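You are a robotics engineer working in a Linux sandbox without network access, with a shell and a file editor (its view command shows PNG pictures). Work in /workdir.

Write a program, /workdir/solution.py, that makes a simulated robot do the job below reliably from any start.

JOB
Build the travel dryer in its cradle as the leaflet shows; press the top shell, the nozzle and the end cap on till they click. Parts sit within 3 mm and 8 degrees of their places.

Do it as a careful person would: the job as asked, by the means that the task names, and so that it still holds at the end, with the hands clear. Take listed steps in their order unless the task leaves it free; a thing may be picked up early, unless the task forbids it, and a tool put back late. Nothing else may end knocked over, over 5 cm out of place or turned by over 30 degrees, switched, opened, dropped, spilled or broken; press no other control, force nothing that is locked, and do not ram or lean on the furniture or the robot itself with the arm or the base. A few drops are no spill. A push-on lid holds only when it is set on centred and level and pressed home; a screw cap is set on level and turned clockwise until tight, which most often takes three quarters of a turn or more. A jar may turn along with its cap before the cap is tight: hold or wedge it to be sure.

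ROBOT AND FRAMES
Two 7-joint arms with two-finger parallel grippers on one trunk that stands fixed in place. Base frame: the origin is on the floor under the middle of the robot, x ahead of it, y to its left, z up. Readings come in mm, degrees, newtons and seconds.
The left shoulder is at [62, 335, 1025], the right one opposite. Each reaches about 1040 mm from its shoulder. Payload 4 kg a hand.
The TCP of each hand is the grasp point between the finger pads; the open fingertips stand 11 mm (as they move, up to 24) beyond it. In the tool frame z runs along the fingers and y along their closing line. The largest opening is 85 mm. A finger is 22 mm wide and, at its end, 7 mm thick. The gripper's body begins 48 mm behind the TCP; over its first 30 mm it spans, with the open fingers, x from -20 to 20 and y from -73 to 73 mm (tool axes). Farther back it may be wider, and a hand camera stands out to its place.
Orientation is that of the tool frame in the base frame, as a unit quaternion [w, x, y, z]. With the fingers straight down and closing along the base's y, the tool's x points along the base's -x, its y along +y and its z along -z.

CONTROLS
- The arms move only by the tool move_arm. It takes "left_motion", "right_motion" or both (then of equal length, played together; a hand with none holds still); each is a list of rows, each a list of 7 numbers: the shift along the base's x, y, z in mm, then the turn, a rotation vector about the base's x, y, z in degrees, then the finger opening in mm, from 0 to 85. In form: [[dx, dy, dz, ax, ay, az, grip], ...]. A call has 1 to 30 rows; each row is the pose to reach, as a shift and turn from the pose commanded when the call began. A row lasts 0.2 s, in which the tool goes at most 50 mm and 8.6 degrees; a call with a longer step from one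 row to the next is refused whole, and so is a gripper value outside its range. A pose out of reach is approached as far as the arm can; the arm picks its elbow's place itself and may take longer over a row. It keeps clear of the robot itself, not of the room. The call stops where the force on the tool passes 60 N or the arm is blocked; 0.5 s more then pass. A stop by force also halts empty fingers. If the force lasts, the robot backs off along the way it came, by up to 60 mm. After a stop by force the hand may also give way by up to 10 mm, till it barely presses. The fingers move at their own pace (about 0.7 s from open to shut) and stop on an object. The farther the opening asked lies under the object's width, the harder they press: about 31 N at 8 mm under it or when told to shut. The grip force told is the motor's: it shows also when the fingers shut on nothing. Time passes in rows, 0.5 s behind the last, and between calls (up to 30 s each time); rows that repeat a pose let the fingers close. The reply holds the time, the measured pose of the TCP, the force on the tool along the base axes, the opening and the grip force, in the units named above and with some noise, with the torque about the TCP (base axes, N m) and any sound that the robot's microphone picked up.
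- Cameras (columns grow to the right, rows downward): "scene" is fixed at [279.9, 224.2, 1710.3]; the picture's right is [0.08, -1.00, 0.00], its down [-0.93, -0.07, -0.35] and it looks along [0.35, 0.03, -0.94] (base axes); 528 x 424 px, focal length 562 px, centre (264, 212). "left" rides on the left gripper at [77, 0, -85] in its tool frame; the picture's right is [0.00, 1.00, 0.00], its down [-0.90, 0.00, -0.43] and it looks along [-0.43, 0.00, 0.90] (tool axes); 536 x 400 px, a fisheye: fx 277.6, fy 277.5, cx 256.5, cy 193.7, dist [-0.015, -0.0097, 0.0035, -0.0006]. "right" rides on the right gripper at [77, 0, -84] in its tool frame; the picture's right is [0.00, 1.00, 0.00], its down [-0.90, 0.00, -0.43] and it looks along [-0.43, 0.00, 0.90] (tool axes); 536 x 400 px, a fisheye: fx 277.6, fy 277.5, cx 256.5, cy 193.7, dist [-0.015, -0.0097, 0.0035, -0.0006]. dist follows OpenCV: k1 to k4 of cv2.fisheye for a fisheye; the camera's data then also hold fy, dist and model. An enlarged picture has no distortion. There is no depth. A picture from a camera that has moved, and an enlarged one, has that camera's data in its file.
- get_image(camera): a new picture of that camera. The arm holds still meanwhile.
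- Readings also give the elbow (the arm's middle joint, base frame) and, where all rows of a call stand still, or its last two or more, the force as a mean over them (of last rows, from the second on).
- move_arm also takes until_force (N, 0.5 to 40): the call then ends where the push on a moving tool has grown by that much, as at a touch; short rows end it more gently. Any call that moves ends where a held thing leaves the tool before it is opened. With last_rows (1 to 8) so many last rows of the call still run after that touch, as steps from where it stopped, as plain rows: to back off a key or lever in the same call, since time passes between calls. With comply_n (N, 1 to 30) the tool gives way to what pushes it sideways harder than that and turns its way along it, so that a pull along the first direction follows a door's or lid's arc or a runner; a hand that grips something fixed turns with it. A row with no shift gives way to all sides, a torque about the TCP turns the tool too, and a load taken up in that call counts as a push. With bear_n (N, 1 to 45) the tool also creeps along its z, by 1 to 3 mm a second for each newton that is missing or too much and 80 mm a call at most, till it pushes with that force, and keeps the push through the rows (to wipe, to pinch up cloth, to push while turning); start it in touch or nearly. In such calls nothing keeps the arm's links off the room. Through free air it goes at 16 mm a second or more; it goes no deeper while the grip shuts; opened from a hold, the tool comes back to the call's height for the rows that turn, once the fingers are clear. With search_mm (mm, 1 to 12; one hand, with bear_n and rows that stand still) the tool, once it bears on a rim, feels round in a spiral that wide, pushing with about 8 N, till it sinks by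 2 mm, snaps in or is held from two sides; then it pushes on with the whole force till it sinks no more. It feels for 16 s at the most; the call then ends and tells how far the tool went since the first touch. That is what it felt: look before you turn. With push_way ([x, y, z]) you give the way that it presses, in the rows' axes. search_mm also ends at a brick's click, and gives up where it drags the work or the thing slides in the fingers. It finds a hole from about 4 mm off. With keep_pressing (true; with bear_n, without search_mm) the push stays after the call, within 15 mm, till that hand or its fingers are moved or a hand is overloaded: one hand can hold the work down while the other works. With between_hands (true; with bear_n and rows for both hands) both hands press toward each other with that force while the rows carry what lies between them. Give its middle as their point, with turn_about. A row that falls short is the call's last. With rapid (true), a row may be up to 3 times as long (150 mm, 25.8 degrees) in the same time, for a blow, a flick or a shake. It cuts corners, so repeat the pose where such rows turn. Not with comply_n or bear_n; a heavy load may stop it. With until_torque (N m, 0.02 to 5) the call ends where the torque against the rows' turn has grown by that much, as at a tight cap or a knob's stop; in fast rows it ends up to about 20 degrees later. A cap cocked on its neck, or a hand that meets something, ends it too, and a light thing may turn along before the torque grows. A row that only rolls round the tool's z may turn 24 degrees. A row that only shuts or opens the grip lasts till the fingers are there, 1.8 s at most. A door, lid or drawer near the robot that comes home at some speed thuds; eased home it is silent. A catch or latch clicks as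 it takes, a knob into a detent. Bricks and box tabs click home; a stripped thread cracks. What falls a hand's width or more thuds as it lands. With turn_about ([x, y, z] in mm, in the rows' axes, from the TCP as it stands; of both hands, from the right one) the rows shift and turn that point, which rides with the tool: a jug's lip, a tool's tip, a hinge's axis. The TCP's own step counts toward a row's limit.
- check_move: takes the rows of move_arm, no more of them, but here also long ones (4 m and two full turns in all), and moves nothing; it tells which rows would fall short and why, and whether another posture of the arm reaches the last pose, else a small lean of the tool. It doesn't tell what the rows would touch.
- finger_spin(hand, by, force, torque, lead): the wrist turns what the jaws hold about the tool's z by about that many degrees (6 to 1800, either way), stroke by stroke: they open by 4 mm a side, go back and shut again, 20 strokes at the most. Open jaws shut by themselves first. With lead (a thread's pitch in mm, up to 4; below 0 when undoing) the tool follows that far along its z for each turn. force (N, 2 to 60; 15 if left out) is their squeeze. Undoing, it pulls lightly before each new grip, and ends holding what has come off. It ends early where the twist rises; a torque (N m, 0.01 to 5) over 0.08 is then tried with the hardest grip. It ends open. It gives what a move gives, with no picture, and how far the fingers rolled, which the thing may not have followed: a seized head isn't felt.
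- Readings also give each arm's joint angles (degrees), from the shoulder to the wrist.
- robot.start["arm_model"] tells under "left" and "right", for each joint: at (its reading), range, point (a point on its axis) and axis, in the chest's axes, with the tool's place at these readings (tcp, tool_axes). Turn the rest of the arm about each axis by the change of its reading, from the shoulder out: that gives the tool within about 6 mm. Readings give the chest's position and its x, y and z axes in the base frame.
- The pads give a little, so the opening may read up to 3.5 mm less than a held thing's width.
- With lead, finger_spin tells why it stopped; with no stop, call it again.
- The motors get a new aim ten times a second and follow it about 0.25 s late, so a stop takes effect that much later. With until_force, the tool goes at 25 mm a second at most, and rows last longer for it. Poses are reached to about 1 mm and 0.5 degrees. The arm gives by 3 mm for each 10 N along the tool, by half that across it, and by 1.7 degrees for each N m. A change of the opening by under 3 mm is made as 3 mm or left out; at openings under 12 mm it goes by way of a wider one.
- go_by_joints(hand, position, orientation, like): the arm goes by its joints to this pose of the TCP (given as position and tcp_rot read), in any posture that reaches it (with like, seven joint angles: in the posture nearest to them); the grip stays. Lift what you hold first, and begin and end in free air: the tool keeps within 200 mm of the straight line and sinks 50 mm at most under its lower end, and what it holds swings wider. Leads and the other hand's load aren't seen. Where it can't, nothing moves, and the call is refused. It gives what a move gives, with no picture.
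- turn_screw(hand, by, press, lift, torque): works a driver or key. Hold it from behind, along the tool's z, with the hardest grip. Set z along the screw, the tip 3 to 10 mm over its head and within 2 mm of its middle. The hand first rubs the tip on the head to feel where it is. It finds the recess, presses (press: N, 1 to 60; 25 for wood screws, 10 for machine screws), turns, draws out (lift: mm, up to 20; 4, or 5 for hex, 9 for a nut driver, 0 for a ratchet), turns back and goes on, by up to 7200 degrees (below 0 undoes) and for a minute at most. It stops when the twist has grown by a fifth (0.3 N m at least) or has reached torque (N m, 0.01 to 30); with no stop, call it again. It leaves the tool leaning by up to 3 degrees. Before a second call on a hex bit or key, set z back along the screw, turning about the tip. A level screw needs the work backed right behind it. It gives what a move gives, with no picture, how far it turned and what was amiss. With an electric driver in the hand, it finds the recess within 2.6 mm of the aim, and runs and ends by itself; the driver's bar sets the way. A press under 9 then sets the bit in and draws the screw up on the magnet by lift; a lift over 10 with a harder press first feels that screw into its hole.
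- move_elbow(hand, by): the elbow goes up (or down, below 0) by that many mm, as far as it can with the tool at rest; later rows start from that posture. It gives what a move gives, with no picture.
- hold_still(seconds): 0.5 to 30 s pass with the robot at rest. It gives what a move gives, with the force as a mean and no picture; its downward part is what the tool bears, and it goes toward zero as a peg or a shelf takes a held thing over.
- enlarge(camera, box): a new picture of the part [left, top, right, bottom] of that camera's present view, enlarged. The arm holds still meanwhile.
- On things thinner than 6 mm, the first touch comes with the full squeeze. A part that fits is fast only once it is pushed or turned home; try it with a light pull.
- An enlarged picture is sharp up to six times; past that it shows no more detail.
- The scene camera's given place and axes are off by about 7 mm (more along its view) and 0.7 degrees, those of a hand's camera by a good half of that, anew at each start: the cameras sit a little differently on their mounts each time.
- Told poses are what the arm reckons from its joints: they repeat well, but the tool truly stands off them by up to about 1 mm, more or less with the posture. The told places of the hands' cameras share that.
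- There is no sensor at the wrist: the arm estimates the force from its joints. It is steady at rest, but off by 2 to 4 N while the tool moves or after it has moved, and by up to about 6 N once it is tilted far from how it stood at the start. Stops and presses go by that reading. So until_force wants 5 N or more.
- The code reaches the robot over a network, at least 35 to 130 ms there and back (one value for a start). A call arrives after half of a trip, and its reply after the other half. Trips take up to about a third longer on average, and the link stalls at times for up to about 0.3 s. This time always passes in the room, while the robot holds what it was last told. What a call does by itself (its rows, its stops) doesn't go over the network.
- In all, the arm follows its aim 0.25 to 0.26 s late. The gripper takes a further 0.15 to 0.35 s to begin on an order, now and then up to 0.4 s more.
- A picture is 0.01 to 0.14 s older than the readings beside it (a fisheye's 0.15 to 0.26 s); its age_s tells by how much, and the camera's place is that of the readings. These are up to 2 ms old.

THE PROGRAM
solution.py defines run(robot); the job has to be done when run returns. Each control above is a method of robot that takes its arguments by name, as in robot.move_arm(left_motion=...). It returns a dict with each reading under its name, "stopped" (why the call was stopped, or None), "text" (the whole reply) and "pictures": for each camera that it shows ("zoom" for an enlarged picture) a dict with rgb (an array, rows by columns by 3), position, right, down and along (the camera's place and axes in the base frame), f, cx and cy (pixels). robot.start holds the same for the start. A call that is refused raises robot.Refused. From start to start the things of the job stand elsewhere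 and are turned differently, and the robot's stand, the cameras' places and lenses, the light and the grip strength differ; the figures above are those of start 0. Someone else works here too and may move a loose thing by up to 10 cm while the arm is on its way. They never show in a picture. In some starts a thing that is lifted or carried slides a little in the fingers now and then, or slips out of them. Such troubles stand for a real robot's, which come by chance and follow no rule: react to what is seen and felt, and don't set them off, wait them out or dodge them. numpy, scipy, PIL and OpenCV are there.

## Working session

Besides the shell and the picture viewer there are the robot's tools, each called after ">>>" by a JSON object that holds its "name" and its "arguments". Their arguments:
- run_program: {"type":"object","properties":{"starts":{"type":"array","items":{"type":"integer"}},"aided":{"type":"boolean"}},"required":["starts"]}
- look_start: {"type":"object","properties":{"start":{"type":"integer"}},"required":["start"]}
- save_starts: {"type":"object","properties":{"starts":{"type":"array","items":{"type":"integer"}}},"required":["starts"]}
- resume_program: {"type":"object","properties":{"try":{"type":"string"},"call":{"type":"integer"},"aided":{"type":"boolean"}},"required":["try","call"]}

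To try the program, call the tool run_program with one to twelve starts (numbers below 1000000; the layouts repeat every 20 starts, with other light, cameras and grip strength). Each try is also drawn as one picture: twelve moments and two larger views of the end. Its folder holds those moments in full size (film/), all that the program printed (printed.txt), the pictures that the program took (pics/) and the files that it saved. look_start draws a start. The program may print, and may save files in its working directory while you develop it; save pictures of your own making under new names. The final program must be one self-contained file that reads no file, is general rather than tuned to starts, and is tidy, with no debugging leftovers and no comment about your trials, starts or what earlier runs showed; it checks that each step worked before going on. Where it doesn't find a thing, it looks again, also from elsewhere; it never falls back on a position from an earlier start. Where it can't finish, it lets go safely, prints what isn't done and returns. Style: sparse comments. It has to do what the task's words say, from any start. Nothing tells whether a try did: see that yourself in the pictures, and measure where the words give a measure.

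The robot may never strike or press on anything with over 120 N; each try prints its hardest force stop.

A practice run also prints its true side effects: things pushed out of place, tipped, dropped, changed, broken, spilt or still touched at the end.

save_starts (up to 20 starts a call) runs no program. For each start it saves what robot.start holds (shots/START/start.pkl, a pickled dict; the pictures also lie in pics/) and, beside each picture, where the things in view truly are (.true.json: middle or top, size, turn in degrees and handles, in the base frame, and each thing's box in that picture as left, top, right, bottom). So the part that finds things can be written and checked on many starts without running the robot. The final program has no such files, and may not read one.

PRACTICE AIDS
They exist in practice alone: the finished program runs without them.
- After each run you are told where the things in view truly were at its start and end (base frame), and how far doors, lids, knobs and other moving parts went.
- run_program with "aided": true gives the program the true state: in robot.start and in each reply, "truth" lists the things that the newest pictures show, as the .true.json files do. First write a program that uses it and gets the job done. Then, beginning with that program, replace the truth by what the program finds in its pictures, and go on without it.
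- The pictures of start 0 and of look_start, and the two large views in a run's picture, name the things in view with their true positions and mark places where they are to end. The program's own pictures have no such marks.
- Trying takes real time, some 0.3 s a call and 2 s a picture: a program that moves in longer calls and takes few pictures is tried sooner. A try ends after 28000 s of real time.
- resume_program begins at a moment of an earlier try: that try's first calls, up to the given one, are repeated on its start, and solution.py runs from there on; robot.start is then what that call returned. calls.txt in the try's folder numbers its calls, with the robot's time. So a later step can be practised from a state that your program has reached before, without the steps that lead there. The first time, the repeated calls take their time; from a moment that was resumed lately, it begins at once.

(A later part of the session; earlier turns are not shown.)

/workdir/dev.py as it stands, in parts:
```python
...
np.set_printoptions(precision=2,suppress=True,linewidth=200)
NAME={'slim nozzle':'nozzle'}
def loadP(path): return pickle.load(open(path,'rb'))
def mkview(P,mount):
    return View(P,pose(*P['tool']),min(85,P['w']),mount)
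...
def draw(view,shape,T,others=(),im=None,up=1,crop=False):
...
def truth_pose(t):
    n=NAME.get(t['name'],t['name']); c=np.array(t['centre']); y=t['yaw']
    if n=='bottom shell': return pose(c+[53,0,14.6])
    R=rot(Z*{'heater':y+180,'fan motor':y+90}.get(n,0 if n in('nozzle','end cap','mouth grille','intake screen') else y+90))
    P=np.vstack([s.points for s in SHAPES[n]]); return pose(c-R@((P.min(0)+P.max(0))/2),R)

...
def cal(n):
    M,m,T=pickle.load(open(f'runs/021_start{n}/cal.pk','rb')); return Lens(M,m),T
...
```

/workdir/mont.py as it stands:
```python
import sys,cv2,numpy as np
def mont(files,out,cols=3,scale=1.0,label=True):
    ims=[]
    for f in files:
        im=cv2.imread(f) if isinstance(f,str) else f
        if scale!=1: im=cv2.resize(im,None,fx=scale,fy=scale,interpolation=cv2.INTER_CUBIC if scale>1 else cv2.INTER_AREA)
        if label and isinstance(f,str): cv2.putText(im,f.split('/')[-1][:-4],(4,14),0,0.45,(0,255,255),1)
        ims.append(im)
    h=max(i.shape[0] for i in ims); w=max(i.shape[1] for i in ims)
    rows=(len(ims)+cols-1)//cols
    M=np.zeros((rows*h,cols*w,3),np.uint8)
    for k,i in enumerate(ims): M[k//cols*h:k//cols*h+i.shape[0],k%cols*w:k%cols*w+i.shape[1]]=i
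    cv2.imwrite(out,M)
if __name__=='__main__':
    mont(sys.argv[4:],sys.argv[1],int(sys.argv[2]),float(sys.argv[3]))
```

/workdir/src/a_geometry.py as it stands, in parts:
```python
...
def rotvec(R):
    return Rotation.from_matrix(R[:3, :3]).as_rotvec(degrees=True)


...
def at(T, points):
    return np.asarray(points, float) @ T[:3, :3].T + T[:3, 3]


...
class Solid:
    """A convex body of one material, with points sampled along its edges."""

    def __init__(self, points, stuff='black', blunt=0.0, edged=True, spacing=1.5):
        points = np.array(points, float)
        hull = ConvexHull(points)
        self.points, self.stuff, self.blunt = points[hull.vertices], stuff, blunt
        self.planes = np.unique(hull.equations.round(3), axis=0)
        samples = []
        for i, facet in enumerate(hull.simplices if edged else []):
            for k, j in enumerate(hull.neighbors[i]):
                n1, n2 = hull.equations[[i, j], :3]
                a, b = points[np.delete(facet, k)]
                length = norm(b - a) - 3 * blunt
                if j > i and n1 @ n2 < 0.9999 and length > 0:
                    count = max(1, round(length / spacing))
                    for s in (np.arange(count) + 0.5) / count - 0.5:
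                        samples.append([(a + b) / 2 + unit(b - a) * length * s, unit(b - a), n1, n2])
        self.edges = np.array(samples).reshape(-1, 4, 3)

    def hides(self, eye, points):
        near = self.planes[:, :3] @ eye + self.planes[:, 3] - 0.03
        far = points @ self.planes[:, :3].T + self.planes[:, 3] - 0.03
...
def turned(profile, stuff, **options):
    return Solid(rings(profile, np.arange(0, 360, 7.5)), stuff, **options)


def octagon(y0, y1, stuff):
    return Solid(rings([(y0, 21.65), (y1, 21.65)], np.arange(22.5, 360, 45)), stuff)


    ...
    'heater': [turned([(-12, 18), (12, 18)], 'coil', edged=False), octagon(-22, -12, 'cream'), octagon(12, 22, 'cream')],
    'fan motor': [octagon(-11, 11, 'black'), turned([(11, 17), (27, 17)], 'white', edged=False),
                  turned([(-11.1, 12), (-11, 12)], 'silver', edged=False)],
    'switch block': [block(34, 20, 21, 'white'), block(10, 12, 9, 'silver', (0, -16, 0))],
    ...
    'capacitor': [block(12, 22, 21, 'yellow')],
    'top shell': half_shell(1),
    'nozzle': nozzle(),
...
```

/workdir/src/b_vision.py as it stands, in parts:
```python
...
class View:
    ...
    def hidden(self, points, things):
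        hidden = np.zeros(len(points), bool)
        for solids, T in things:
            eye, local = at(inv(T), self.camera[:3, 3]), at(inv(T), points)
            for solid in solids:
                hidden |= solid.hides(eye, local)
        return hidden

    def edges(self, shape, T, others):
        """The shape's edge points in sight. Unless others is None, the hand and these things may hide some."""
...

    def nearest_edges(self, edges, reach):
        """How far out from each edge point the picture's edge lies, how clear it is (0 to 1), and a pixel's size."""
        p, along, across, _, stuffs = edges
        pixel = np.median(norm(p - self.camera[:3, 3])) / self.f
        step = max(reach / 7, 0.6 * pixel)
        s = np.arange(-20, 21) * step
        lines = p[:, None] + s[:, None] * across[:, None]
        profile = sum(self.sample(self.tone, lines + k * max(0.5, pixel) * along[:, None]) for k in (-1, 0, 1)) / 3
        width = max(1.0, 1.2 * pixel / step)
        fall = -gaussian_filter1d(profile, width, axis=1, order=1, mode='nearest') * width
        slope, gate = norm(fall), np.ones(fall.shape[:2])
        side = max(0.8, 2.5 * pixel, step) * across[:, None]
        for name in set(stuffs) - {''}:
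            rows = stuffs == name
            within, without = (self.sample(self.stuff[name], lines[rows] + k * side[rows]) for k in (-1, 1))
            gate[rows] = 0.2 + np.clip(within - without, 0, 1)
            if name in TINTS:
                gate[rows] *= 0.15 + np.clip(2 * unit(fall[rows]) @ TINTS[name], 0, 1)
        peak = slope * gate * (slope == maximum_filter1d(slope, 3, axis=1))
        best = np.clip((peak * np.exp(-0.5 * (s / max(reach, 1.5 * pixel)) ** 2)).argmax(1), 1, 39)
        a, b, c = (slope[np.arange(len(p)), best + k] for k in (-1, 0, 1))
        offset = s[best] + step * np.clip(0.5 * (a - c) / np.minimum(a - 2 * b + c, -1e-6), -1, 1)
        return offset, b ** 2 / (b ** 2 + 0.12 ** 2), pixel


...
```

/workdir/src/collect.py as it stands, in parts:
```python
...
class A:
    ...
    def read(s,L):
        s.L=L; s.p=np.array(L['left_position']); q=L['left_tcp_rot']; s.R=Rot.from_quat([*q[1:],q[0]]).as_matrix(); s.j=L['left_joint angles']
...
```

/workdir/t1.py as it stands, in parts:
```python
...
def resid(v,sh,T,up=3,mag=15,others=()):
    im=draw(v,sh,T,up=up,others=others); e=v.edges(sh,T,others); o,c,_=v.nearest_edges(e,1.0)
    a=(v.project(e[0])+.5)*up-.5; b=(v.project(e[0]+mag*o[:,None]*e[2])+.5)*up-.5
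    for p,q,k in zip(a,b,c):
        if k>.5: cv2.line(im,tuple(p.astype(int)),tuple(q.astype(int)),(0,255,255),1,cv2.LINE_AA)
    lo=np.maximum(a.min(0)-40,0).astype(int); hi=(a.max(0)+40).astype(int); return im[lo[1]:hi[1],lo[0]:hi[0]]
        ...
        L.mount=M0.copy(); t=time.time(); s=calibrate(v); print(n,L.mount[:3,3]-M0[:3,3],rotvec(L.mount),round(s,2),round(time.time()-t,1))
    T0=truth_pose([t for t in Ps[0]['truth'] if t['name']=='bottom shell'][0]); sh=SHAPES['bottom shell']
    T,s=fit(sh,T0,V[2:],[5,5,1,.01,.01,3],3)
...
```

```bash
cd /workdir && cat > t2.py <<'E'
from t1 import *
import sys
names=sys.argv[1].split(','); ims=[]
for name in names:
  for n in (0,1,5,8,11,14,18,19):
    L,S=cal(n); tn={'nozzle':'slim nozzle'}.get(name,name); f=f"runs/021_start{n}/p_{tn.replace(' ','-')}_0.pkl"
    if not os.path.exists(f): ims.append(np.zeros((10,10,3),np.uint8)); continue
    P=loadP(f); v=mkview(P,L); t=[t for t in P['truth'] if t['name']==tn][0]; T0=truth_pose(t); sh=SHAPES[name]
    lo=min(at(T0,s.points)[:,2].min() for s in sh)
    if name!='top shell': T0[2,3]+=TABLE-lo
    T,s=fit(sh,T0,[v],[5,5,.01,.01,.01,5] if name!='top shell' else [5,5,5,5,5,5],2 if name!='top shell' else 5,[(SHAPES['bottom shell'],S)])
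    print(name,n,(T-T0)[:3,3],rotvec(T@inv(T0)),round(s,2))
    ims.append(draw(v,sh,T,[(SHAPES['bottom shell'],S)],up=2,crop=250))
mont(ims,'v/a.png',8)
E
python t2.py "intake screen,mouth grille,heater,fan motor,switch block,cold shot button"
```

```text
intake screen 0 [ 0.42  0.43 -0.  ] [0.   0.   0.26] 0.83
intake screen 1 [ 0.95 -0.46 -0.  ] [0.   0.   0.14] 0.76
intake screen 5 [ 0.83  0.07 -0.  ] [0.   0.   0.02] 0.77
intake screen 8 [ 0.62 -0.6  -0.  ] [-0.   -0.    0.35] 0.75
intake screen 11 [ 0.02  0.45 -0.  ] [ 0.   -0.    0.32] 0.76
intake screen 14 [ 0.83 -0.65 -0.  ] [ 0.  0. -0.] 0.75
intake screen 18 [ 1.7  -0.84 -0.  ] [ 0.   -0.    0.37] 0.74
intake screen 19 [-0.51  0.38 -0.  ] [-0.   0.   0.2] 0.75
mouth grille 0 [ 1.07  0.35 -0.  ] [-0.   -0.    0.41] 0.85
mouth grille 1 [0.68 0.16 0.  ] [ 0.   -0.    0.13] 0.77
mouth grille 5 [ 0.43 -0.57 -0.  ] [ 0.  0. -0.] 0.91
mouth grille 8 [ 0.15  0.29 -0.  ] [-0.   -0.    0.27] 0.74
mouth grille 11 [-0.33  0.15  0.  ] [-0.    0.    0.29] 0.76
mouth grille 14 [ 1.03 -0.57  0.  ] [ 0.   -0.   -0.05] 0.76
mouth grille 18 [ 1.41 -0.7   0.  ] [-0.    0.   -0.05] 0.85
mouth grille 19 [-0.73 -0.68  0.  ] [-0.    0.    0.17] 0.74
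heater 0 [ 0.49  0.24 -0.  ] [0.   0.   0.41] 0.6
heater 1 [ 0.63 -0.79 -0.  ] [0.   0.   1.03] 0.52
heater 5 [ 1.02 -1.73 -0.  ] [-0.   -0.    0.19] 0.63
heater 8 [ 1.09  0.24 -0.  ] [ 0.   -0.   -0.47] 0.66
heater 11 [-0.66  1.46 -0.  ] [-0.    0.    0.81] 0.63
heater 14 [ 0.88 -0.24 -0.  ] [-0.   -0.    0.28] 0.66
heater 18 [ 0.73 -0.48 -0.  ] [0.   0.   0.18] 0.64
heater 19 [-0.39  0.13 -0.  ] [ 0.   -0.    0.48] 0.7
fan motor 0 [ 2.82  1.81 -0.  ] [ 0.    0.   21.32] 0.61
fan motor 1 [ 2.43  0.51 -0.  ] [ 0.    0.   23.71] 0.7
fan motor 5 [ 2.79  1.15 -0.  ] [ 0.    0.   21.77] 0.7
fan motor 8 [ 3.07  0.54 -0.  ] [ 0.    0.   21.93] 0.73
fan motor 11 [ 3.21  0.64 -0.  ] [ 0.    0.   22.31] 0.75
fan motor 14 [ 2.28 -2.99 -0.  ] [ 0.   -0.   19.76] 0.53
fan motor 18 [ 2.89  2.3  -0.  ] [ 0.  -0.  23.5] 0.7
fan motor 19 [ 3.61 -0.77 -0.  ] [ 0.   -0.    9.45] 0.49
switch block 0 [ 1.32  1.08 -0.  ] [-0.   -0.    0.42] 0.84
switch block 1 [ 1.18  0.11 -0.  ] [-0.    0.    0.54] 0.87
switch block 5 [-0.05 -0.72 -0.  ] [0.   0.   0.43] 0.87
switch block 8 [-0.09 -0.84 -0.  ] [-0.    0.    0.13] 0.85
switch block 11 [ 0.75  1.79 -0.  ] [0.  0.  0.6] 0.89
switch block 14 [ 0.4  -0.13 -0.  ] [-0.   0.  -0.2] 0.86
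switch block 18 [ 1.57  0.5  -0.  ] [-0.   -0.    0.88] 0.86
switch block 19 [-0.42  0.79 -0.  ] [-0.   -0.    0.22] 0.86
cold shot button 0 [ 1.47  0.91 -0.  ] [ 0.    0.   -0.52] 0.9
cold shot button 1 [-0.13  0.84 -0.  ] [-0.    0.    0.55] 0.92
cold shot button 5 [ 0.01 -0.01 -0.  ] [ 0.   -0.    0.12] 0.92
cold shot button 8 [ 0.65  0.34 -0.  ] [-0.    0.   -0.29] 0.86
cold shot button 11 [ 0.94  1.03 -0.  ] [-0.   -0.    1.09] 0.88
cold shot button 14 [ 0.05 -0.99  0.  ] [-0.   -0.   -0.62] 0.9
cold shot button 18 [0.73 0.89 0.  ] [-0. -0.  0.] 0.88
cold shot button 19 [-0.75 -0.15 -0.  ] [0.   0.   0.45] 0.87
```

View /workdir/v/a.png

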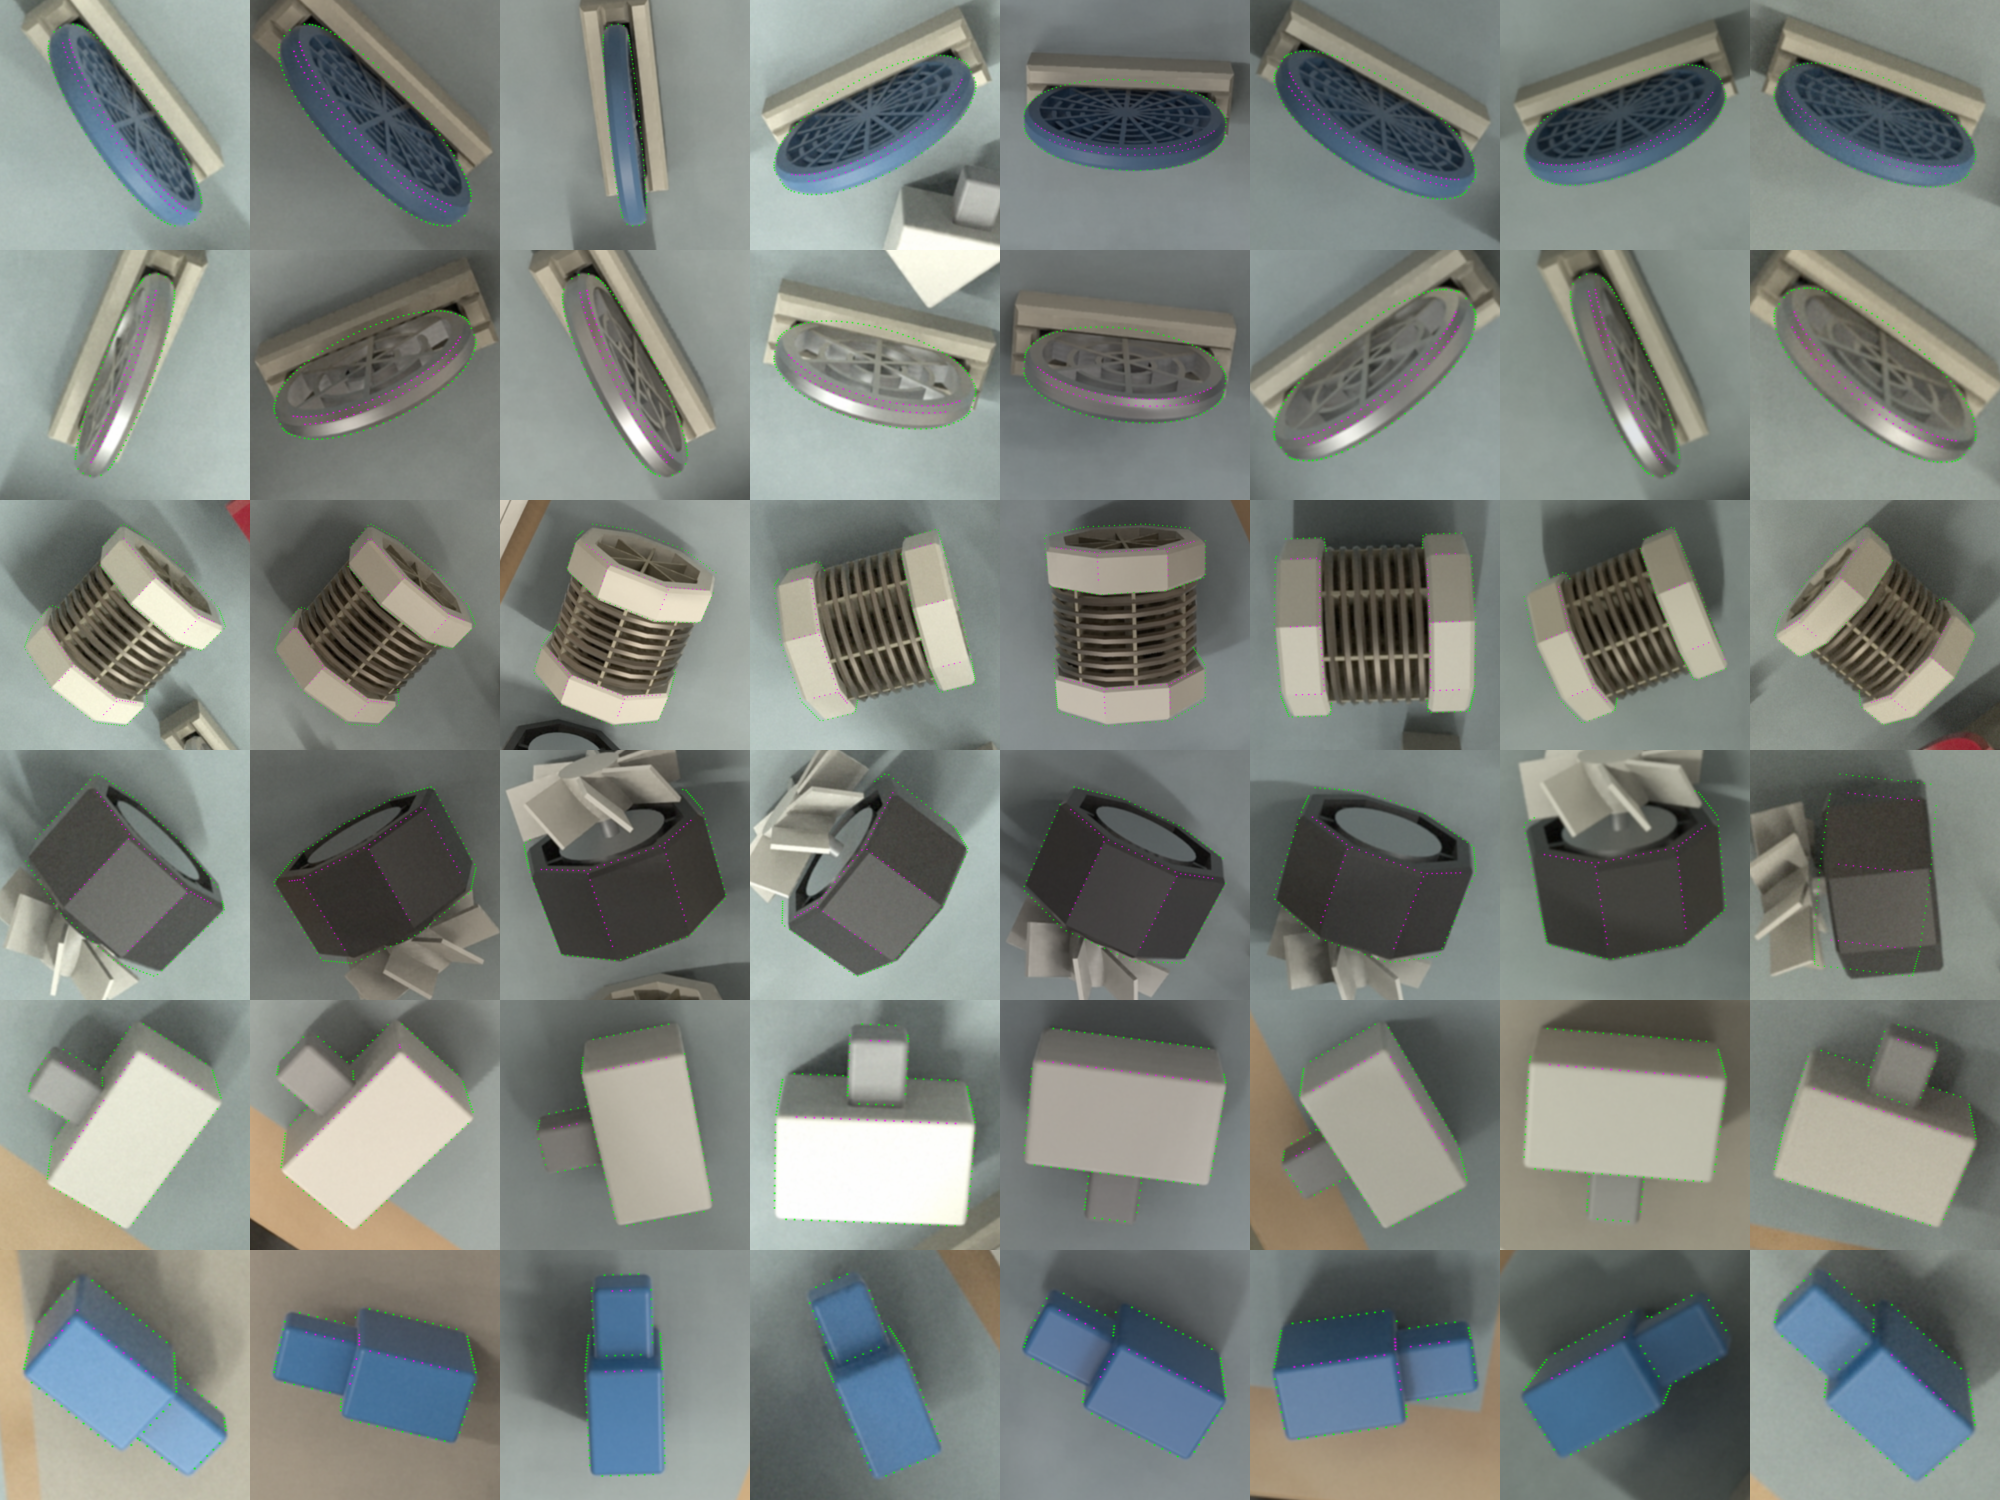

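```bash
cd /workdir && sed -i "s/'fan motor':y+90}/'fan motor':y+112.5}/" dev.py && python - <<'E'
s=open('src/a_geometry.py').read()
s=s.replace("np.arange(22.5, 360, 45)), stuff)","np.arange(22.5, 360, 45)), stuff, blunt=1.2)")
s=s.replace("turned([(11, 17), (27, 17)], 'white', edged=False)","turned([(16, 17), (27.5, 17)], 'white', edged=False)")
s=s.replace("turned([(-11.1, 12), (-11, 12)], 'silver', edged=False)]","turned([(-11.2, 12), (11.2, 12)], 'silver', edged=False)]")
s=s.replace('''        self.edges = np.array(samples).reshape(-1, 4, 3)
''','''        self.edges = np.array(samples).reshape(-1, 4, 3)
        mix = np.random.default_rng(0).dirichlet(np.full(len(self.points), 2.5 / len(self.points)), 40)
        self.spots = mix @ self.points
''').replace("with points sampled along its edges.","with points sampled along its edges and inside it.")
open('src/a_geometry.py','w').write(s)
s=open('src/b_vision.py').read()
s=s.replace('''    def nearest_edges''','''    def spots(self, shape, T, others=()):
        """For each solid in sight, its material and the points that should show it."""
        found = []
        for solid in shape:
            points = at(T, solid.spots)
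            rest = [other for other in shape if other is not solid]
            points = points[~self.hidden(points, [(rest, T), *others])]
            if len(points) > 3:
                found.append((solid.stuff, points))
        return found

    def nearest_edges''')
open('src/b_vision.py','w').write(s)
E
python t2.py "heater,fan motor,cord inlet,capacitor,top shell,nozzle,end cap" | awk '{printf "%s | ", $0; if(NR%2==0) print ""}'
```

```text
heater 0 [ 0.47  0.63 -0.  ] [0.   0.   0.04] 0.76 | heater 1 [ 0.58 -0.48 -0.  ] [-0.    0.    0.62] 0.74 | 
heater 5 [ 0.86 -1.18 -0.  ] [0.   0.   0.33] 0.8 | heater 8 [ 1.06  0.22 -0.  ] [ 0.   -0.   -0.37] 0.73 | 
heater 11 [-0.68  1.32 -0.  ] [ 0.   -0.    0.63] 0.8 | heater 14 [ 0.89 -0.31 -0.  ] [ 0.   -0.    0.38] 0.82 | 
heater 18 [ 0.62 -0.44 -0.  ] [0.   0.   0.37] 0.77 | heater 19 [-0.41 -0.32 -0.  ] [-0.   -0.    0.35] 0.79 | 
fan motor 0 [-0.27  1.13 -0.  ] [-0.   -0.    0.83] 0.77 | fan motor 1 [-0.42 -0.75 -0.  ] [0.   0.   0.91] 0.74 | 
fan motor 5 [-0.2   0.54 -0.  ] [-0.   -0.   -0.03] 0.82 | fan motor 8 [ 0.06  0.28 -0.  ] [ 0.   -0.    0.82] 0.84 | 
fan motor 11 [ 0.13  0.22 -0.  ] [ 0.    0.   -0.18] 0.9 | fan motor 14 [-0.23 -1.05 -0.  ] [ 0.   -0.   -0.05] 0.78 | 
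fan motor 18 [ 0.02  1.27 -0.  ] [ 0.   -0.    1.03] 0.78 | fan motor 19 [-1.   -0.14 -0.  ] [ 0.   -0.    0.22] 0.88 | 
cord inlet 0 [ 0.98  0.92 -0.  ] [-0.   -0.   -0.26] 0.82 | cord inlet 1 [ 0.27  0.67 -0.  ] [0.   0.   1.25] 0.83 | 
cord inlet 5 [-0.79  0.46 -0.  ] [-0.   -0.    0.76] 0.79 | cord inlet 8 [ 0.11 -0.07 -0.  ] [-0.    0.   -0.29] 0.83 | 
cord inlet 11 [ 1.17  1.44 -0.  ] [-0.   -0.    0.92] 0.83 | cord inlet 14 [ 0.02 -0.56 -0.  ] [0.   0.   1.74] 0.8 | 
cord inlet 18 [ 0.86  0.15 -0.  ] [0.   0.   1.15] 0.83 | cord inlet 19 [-0.48  0.57 -0.  ] [ 0.   -0.   -1.13] 0.78 | 
capacitor 0 [ 1.02  0.77 -0.  ] [-0.   -0.   -0.48] 0.85 | capacitor 1 [ 0.77  0.18 -0.  ] [0.   0.   0.31] 0.92 | 
capacitor 5 [ 1.24  0.1  -0.  ] [-0.    0.    1.79] 0.89 | capacitor 8 [-0.46 -0.75 -0.  ] [ 0.   -0.    0.27] 0.92 | 
capacitor 11 [ 0.42  1.31 -0.  ] [-0.    0.    0.22] 0.88 | capacitor 14 [ 0.16 -0.98 -0.  ] [0.   0.   0.24] 0.97 | 
capacitor 18 [ 0.71 -0.84 -0.  ] [0.   0.   0.53] 0.9 | capacitor 19 [-0.26  0.92 -0.  ] [0.  0.  1.2] 0.9 | 
top shell 0 [ 0.99  1.65 -1.5 ] [ 0.57 -0.97  0.71] 0.72 | top shell 1 [ 0.42 -0.44 -2.07] [-2.11 -0.52 -0.06] 0.76 | 
top shell 5 [ 1.39  0.15 -0.83] [ 1.1  -1.22  0.19] 0.67 | top shell 8 [0.36 0.26 0.25] [-0.32 -1.53  0.21] 0.81 | 
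top shell 11 [2.06 1.45 1.41] [ 2.53 -5.45  0.49] 0.83 | top shell 14 [ 0.04 -0.03 -1.93] [-0.56 -0.73  0.28] 0.68 | 
top shell 18 [ 0.65 -0.   -0.95] [ 0.23 -0.61  0.46] 0.66 | top shell 19 [-1.4   0.85 -2.91] [ 3.62 -1.15  0.92] 0.71 | 
nozzle 0 [-0.17  0.11 -0.  ] [ 0.   -0.    0.05] 0.91 | nozzle 1 [-0.05 -0.79 -0.  ] [ 0.   -0.    0.13] 0.92 | 
nozzle 5 [ 1.02 -0.45 -0.  ] [ 0.   -0.   -0.45] 0.85 | nozzle 8 [ 0.15 -0.96 -0.  ] [ 0.   -0.   -0.22] 0.86 | 
nozzle 11 [ 0.39  1.09 -0.  ] [ 0.   -0.    0.03] 0.87 | nozzle 14 [ 0.26 -1.29 -0.  ] [ 0.   -0.   -0.07] 0.91 | 
nozzle 18 [ 0.52 -0.54 -0.  ] [ 0.  -0.  -0.1] 0.87 | nozzle 19 [-0.35 -0.46 -0.  ] [-0.   -0.    0.16] 0.88 | 
end cap 0 [ 0.83  0.64 -0.  ] [-0.   -0.    1.37] 0.69 | end cap 1 [ 0.23 -1.27 -0.  ] [ 0.  -0.  -1.3] 0.68 | 
end cap 5 [ 0.36 -0.78 -0.  ] [ 0.   -0.   -1.59] 0.64 | end cap 8 [ 0.07 -1.58 -0.  ] [ 0.  -0.  -1.3] 0.74 | 
end cap 11 [-0.53  1.14 -0.  ] [-0.   -0.    1.37] 0.72 | end cap 14 [ 0.45  0.03 -0.  ] [-0.    0.    0.74] 0.65 | 
end cap 18 [ 0.71 -0.06 -0.  ] [-0.  -0.   1.7] 0.58 | end cap 19 [-0.36 -0.79 -0.  ] [-0.   -0.    1.75] 0.65 | 
```

View /workdir/v/a.png

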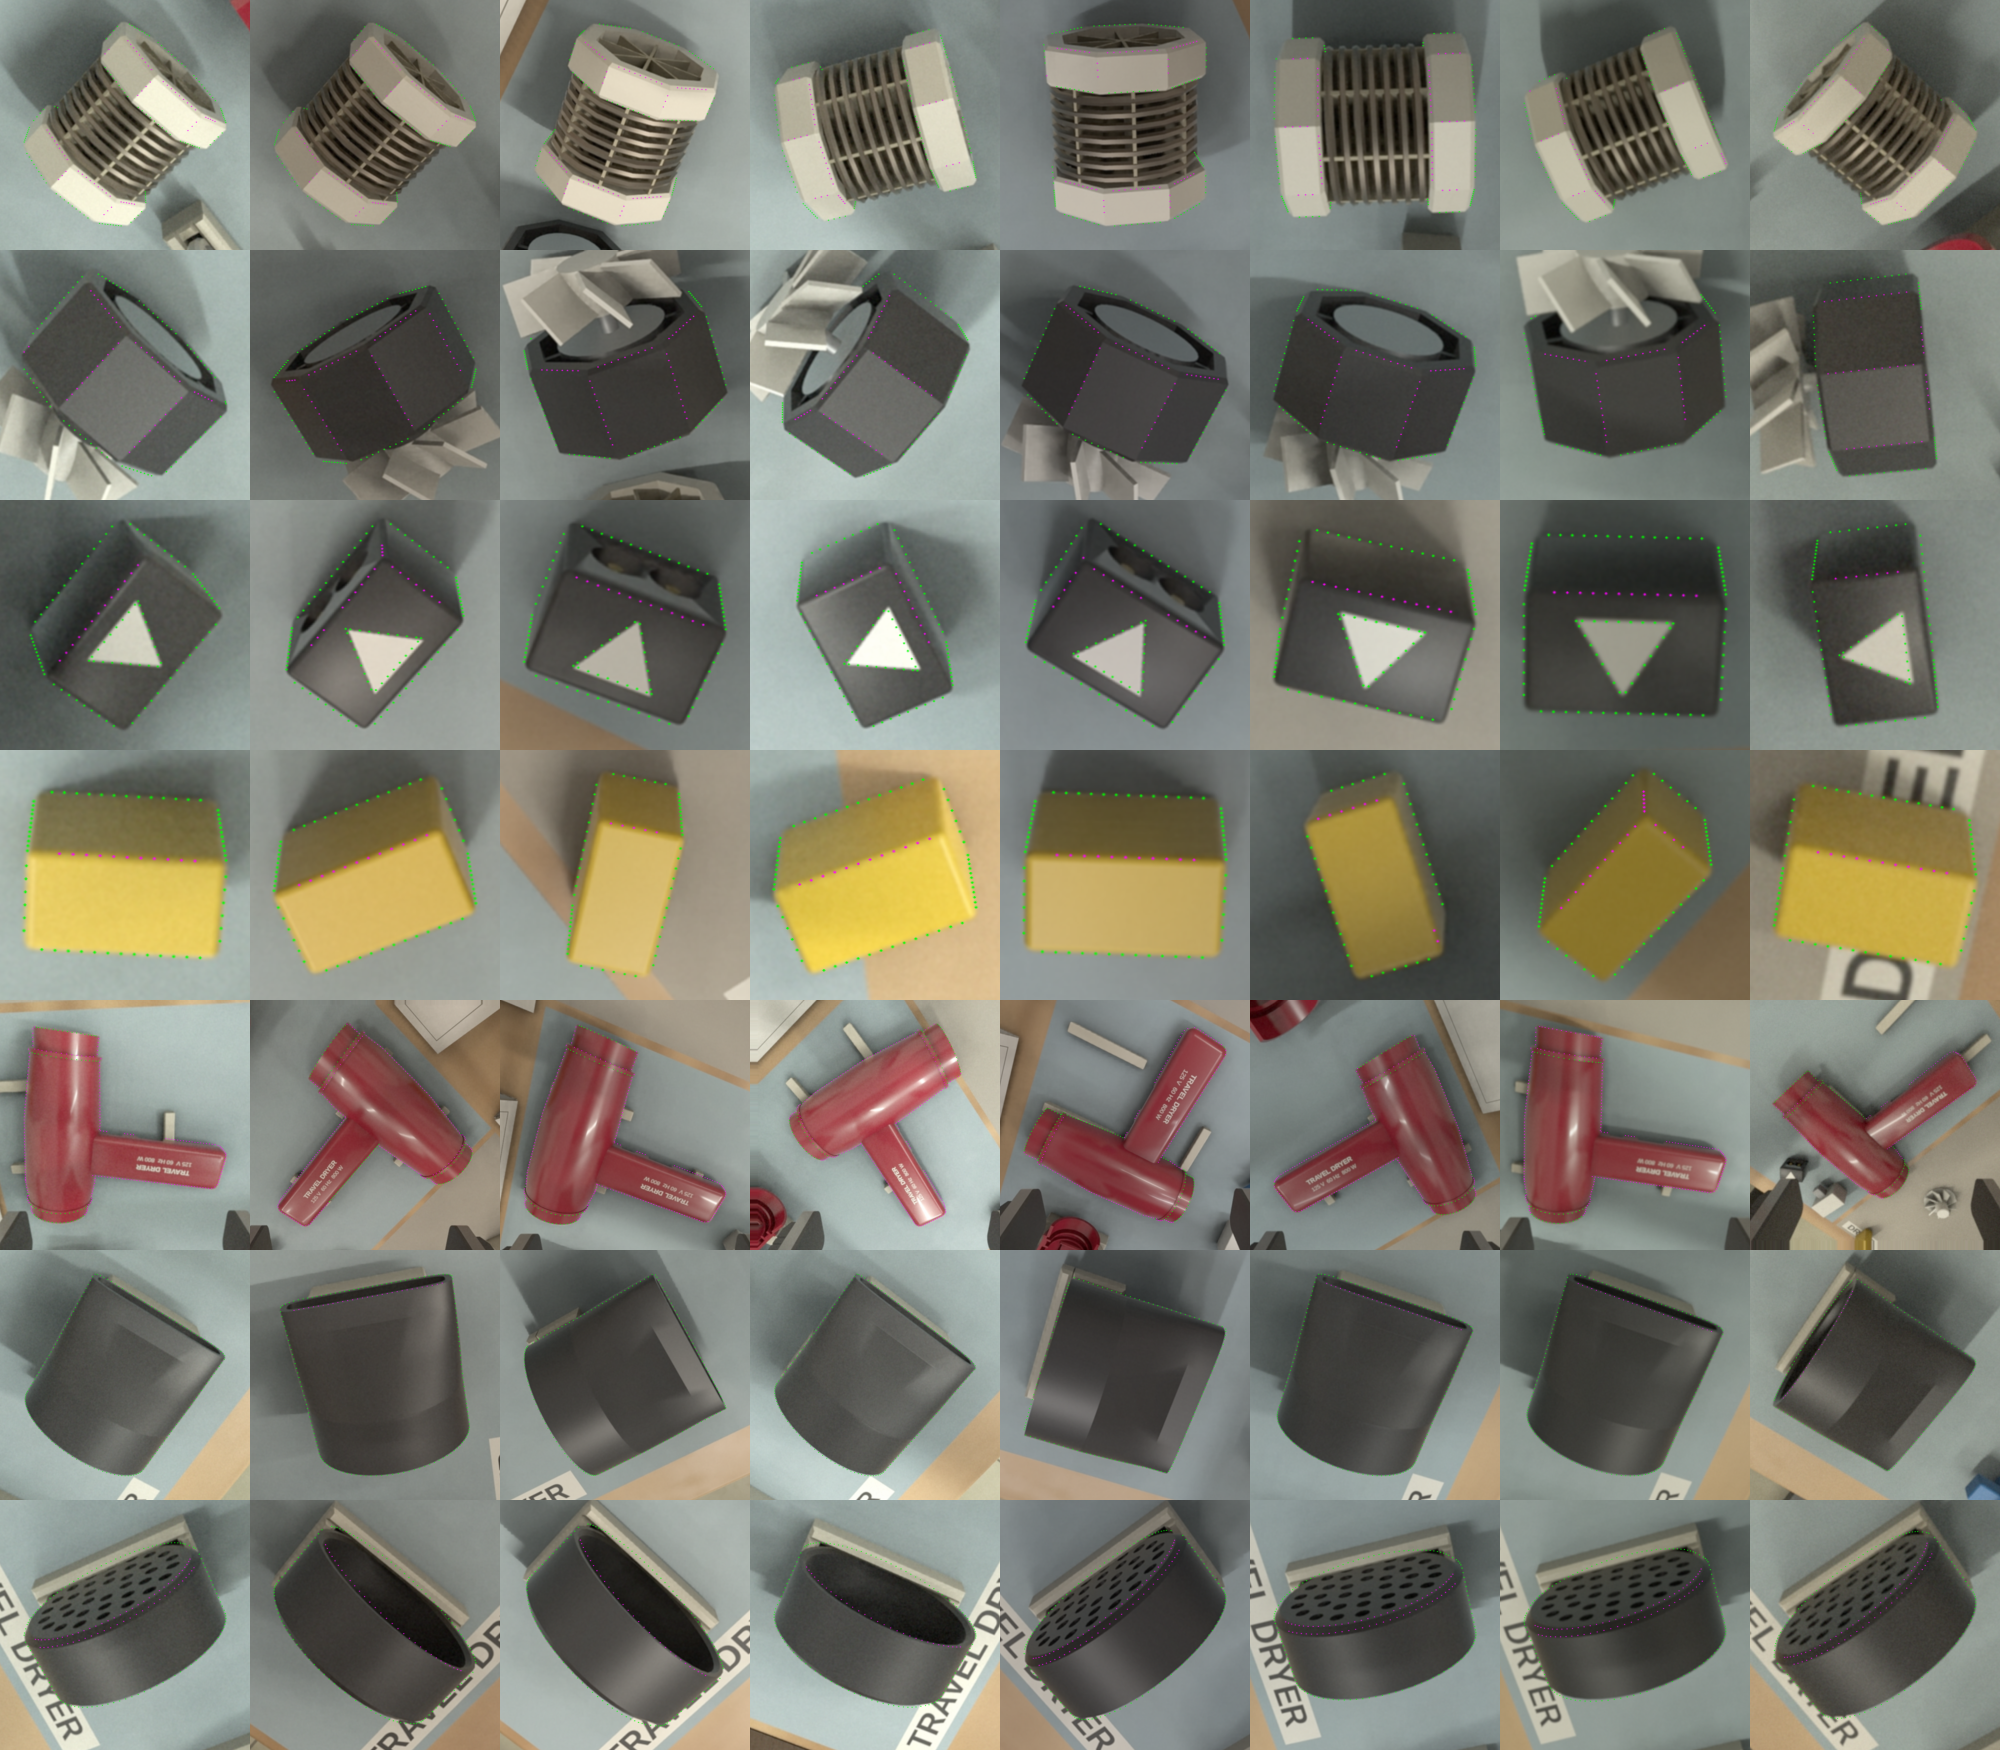

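```bash
cd /workdir && cat > t3.py <<'E'
from t1 import *
import sys
ims=[]
for name,ns,fr,up in (('top shell',(0,8,14),[5,5,.01,.01,.01,5],1.5),('end cap',(0,5,11),[5,5,.01,.01,.01,.01],2.2)):
  for n in ns:
    L,S=cal(n); P=loadP(f"runs/021_start{n}/p_{name.replace(' ','-')}_0.pkl"); v=mkview(P,L); t=[t for t in P['truth'] if t['name']==name][0]; T0=truth_pose(t); sh=SHAPES[name]
    T,s=fit(sh,T0,[v],fr,2); print(name,n,(T-T0)[:3,3],rotvec(T@inv(T0)),round(s,2)); ims.append(resid(v,sh,T,up,12))
mont(ims,'v/a.png',3)
E
python t3.py
```

```text
top shell 0 [ 0.6   1.23 -0.  ] [-0.   -0.    0.49] 0.6
top shell 8 [0.44 0.26 0.  ] [ 0.   -0.    0.29] 0.75
top shell 14 [-0.21  0.33 -0.  ] [ 0.   -0.    0.64] 0.55
end cap 0 [ 0.82  1.05 -0.  ] [-0. -0.  0.] 0.64
end cap 5 [ 0.49 -1.38 -0.  ] [ 0. -0. -0.] 0.67
end cap 11 [-0.56  1.53 -0.  ] [-0.  0.  0.] 0.62
```

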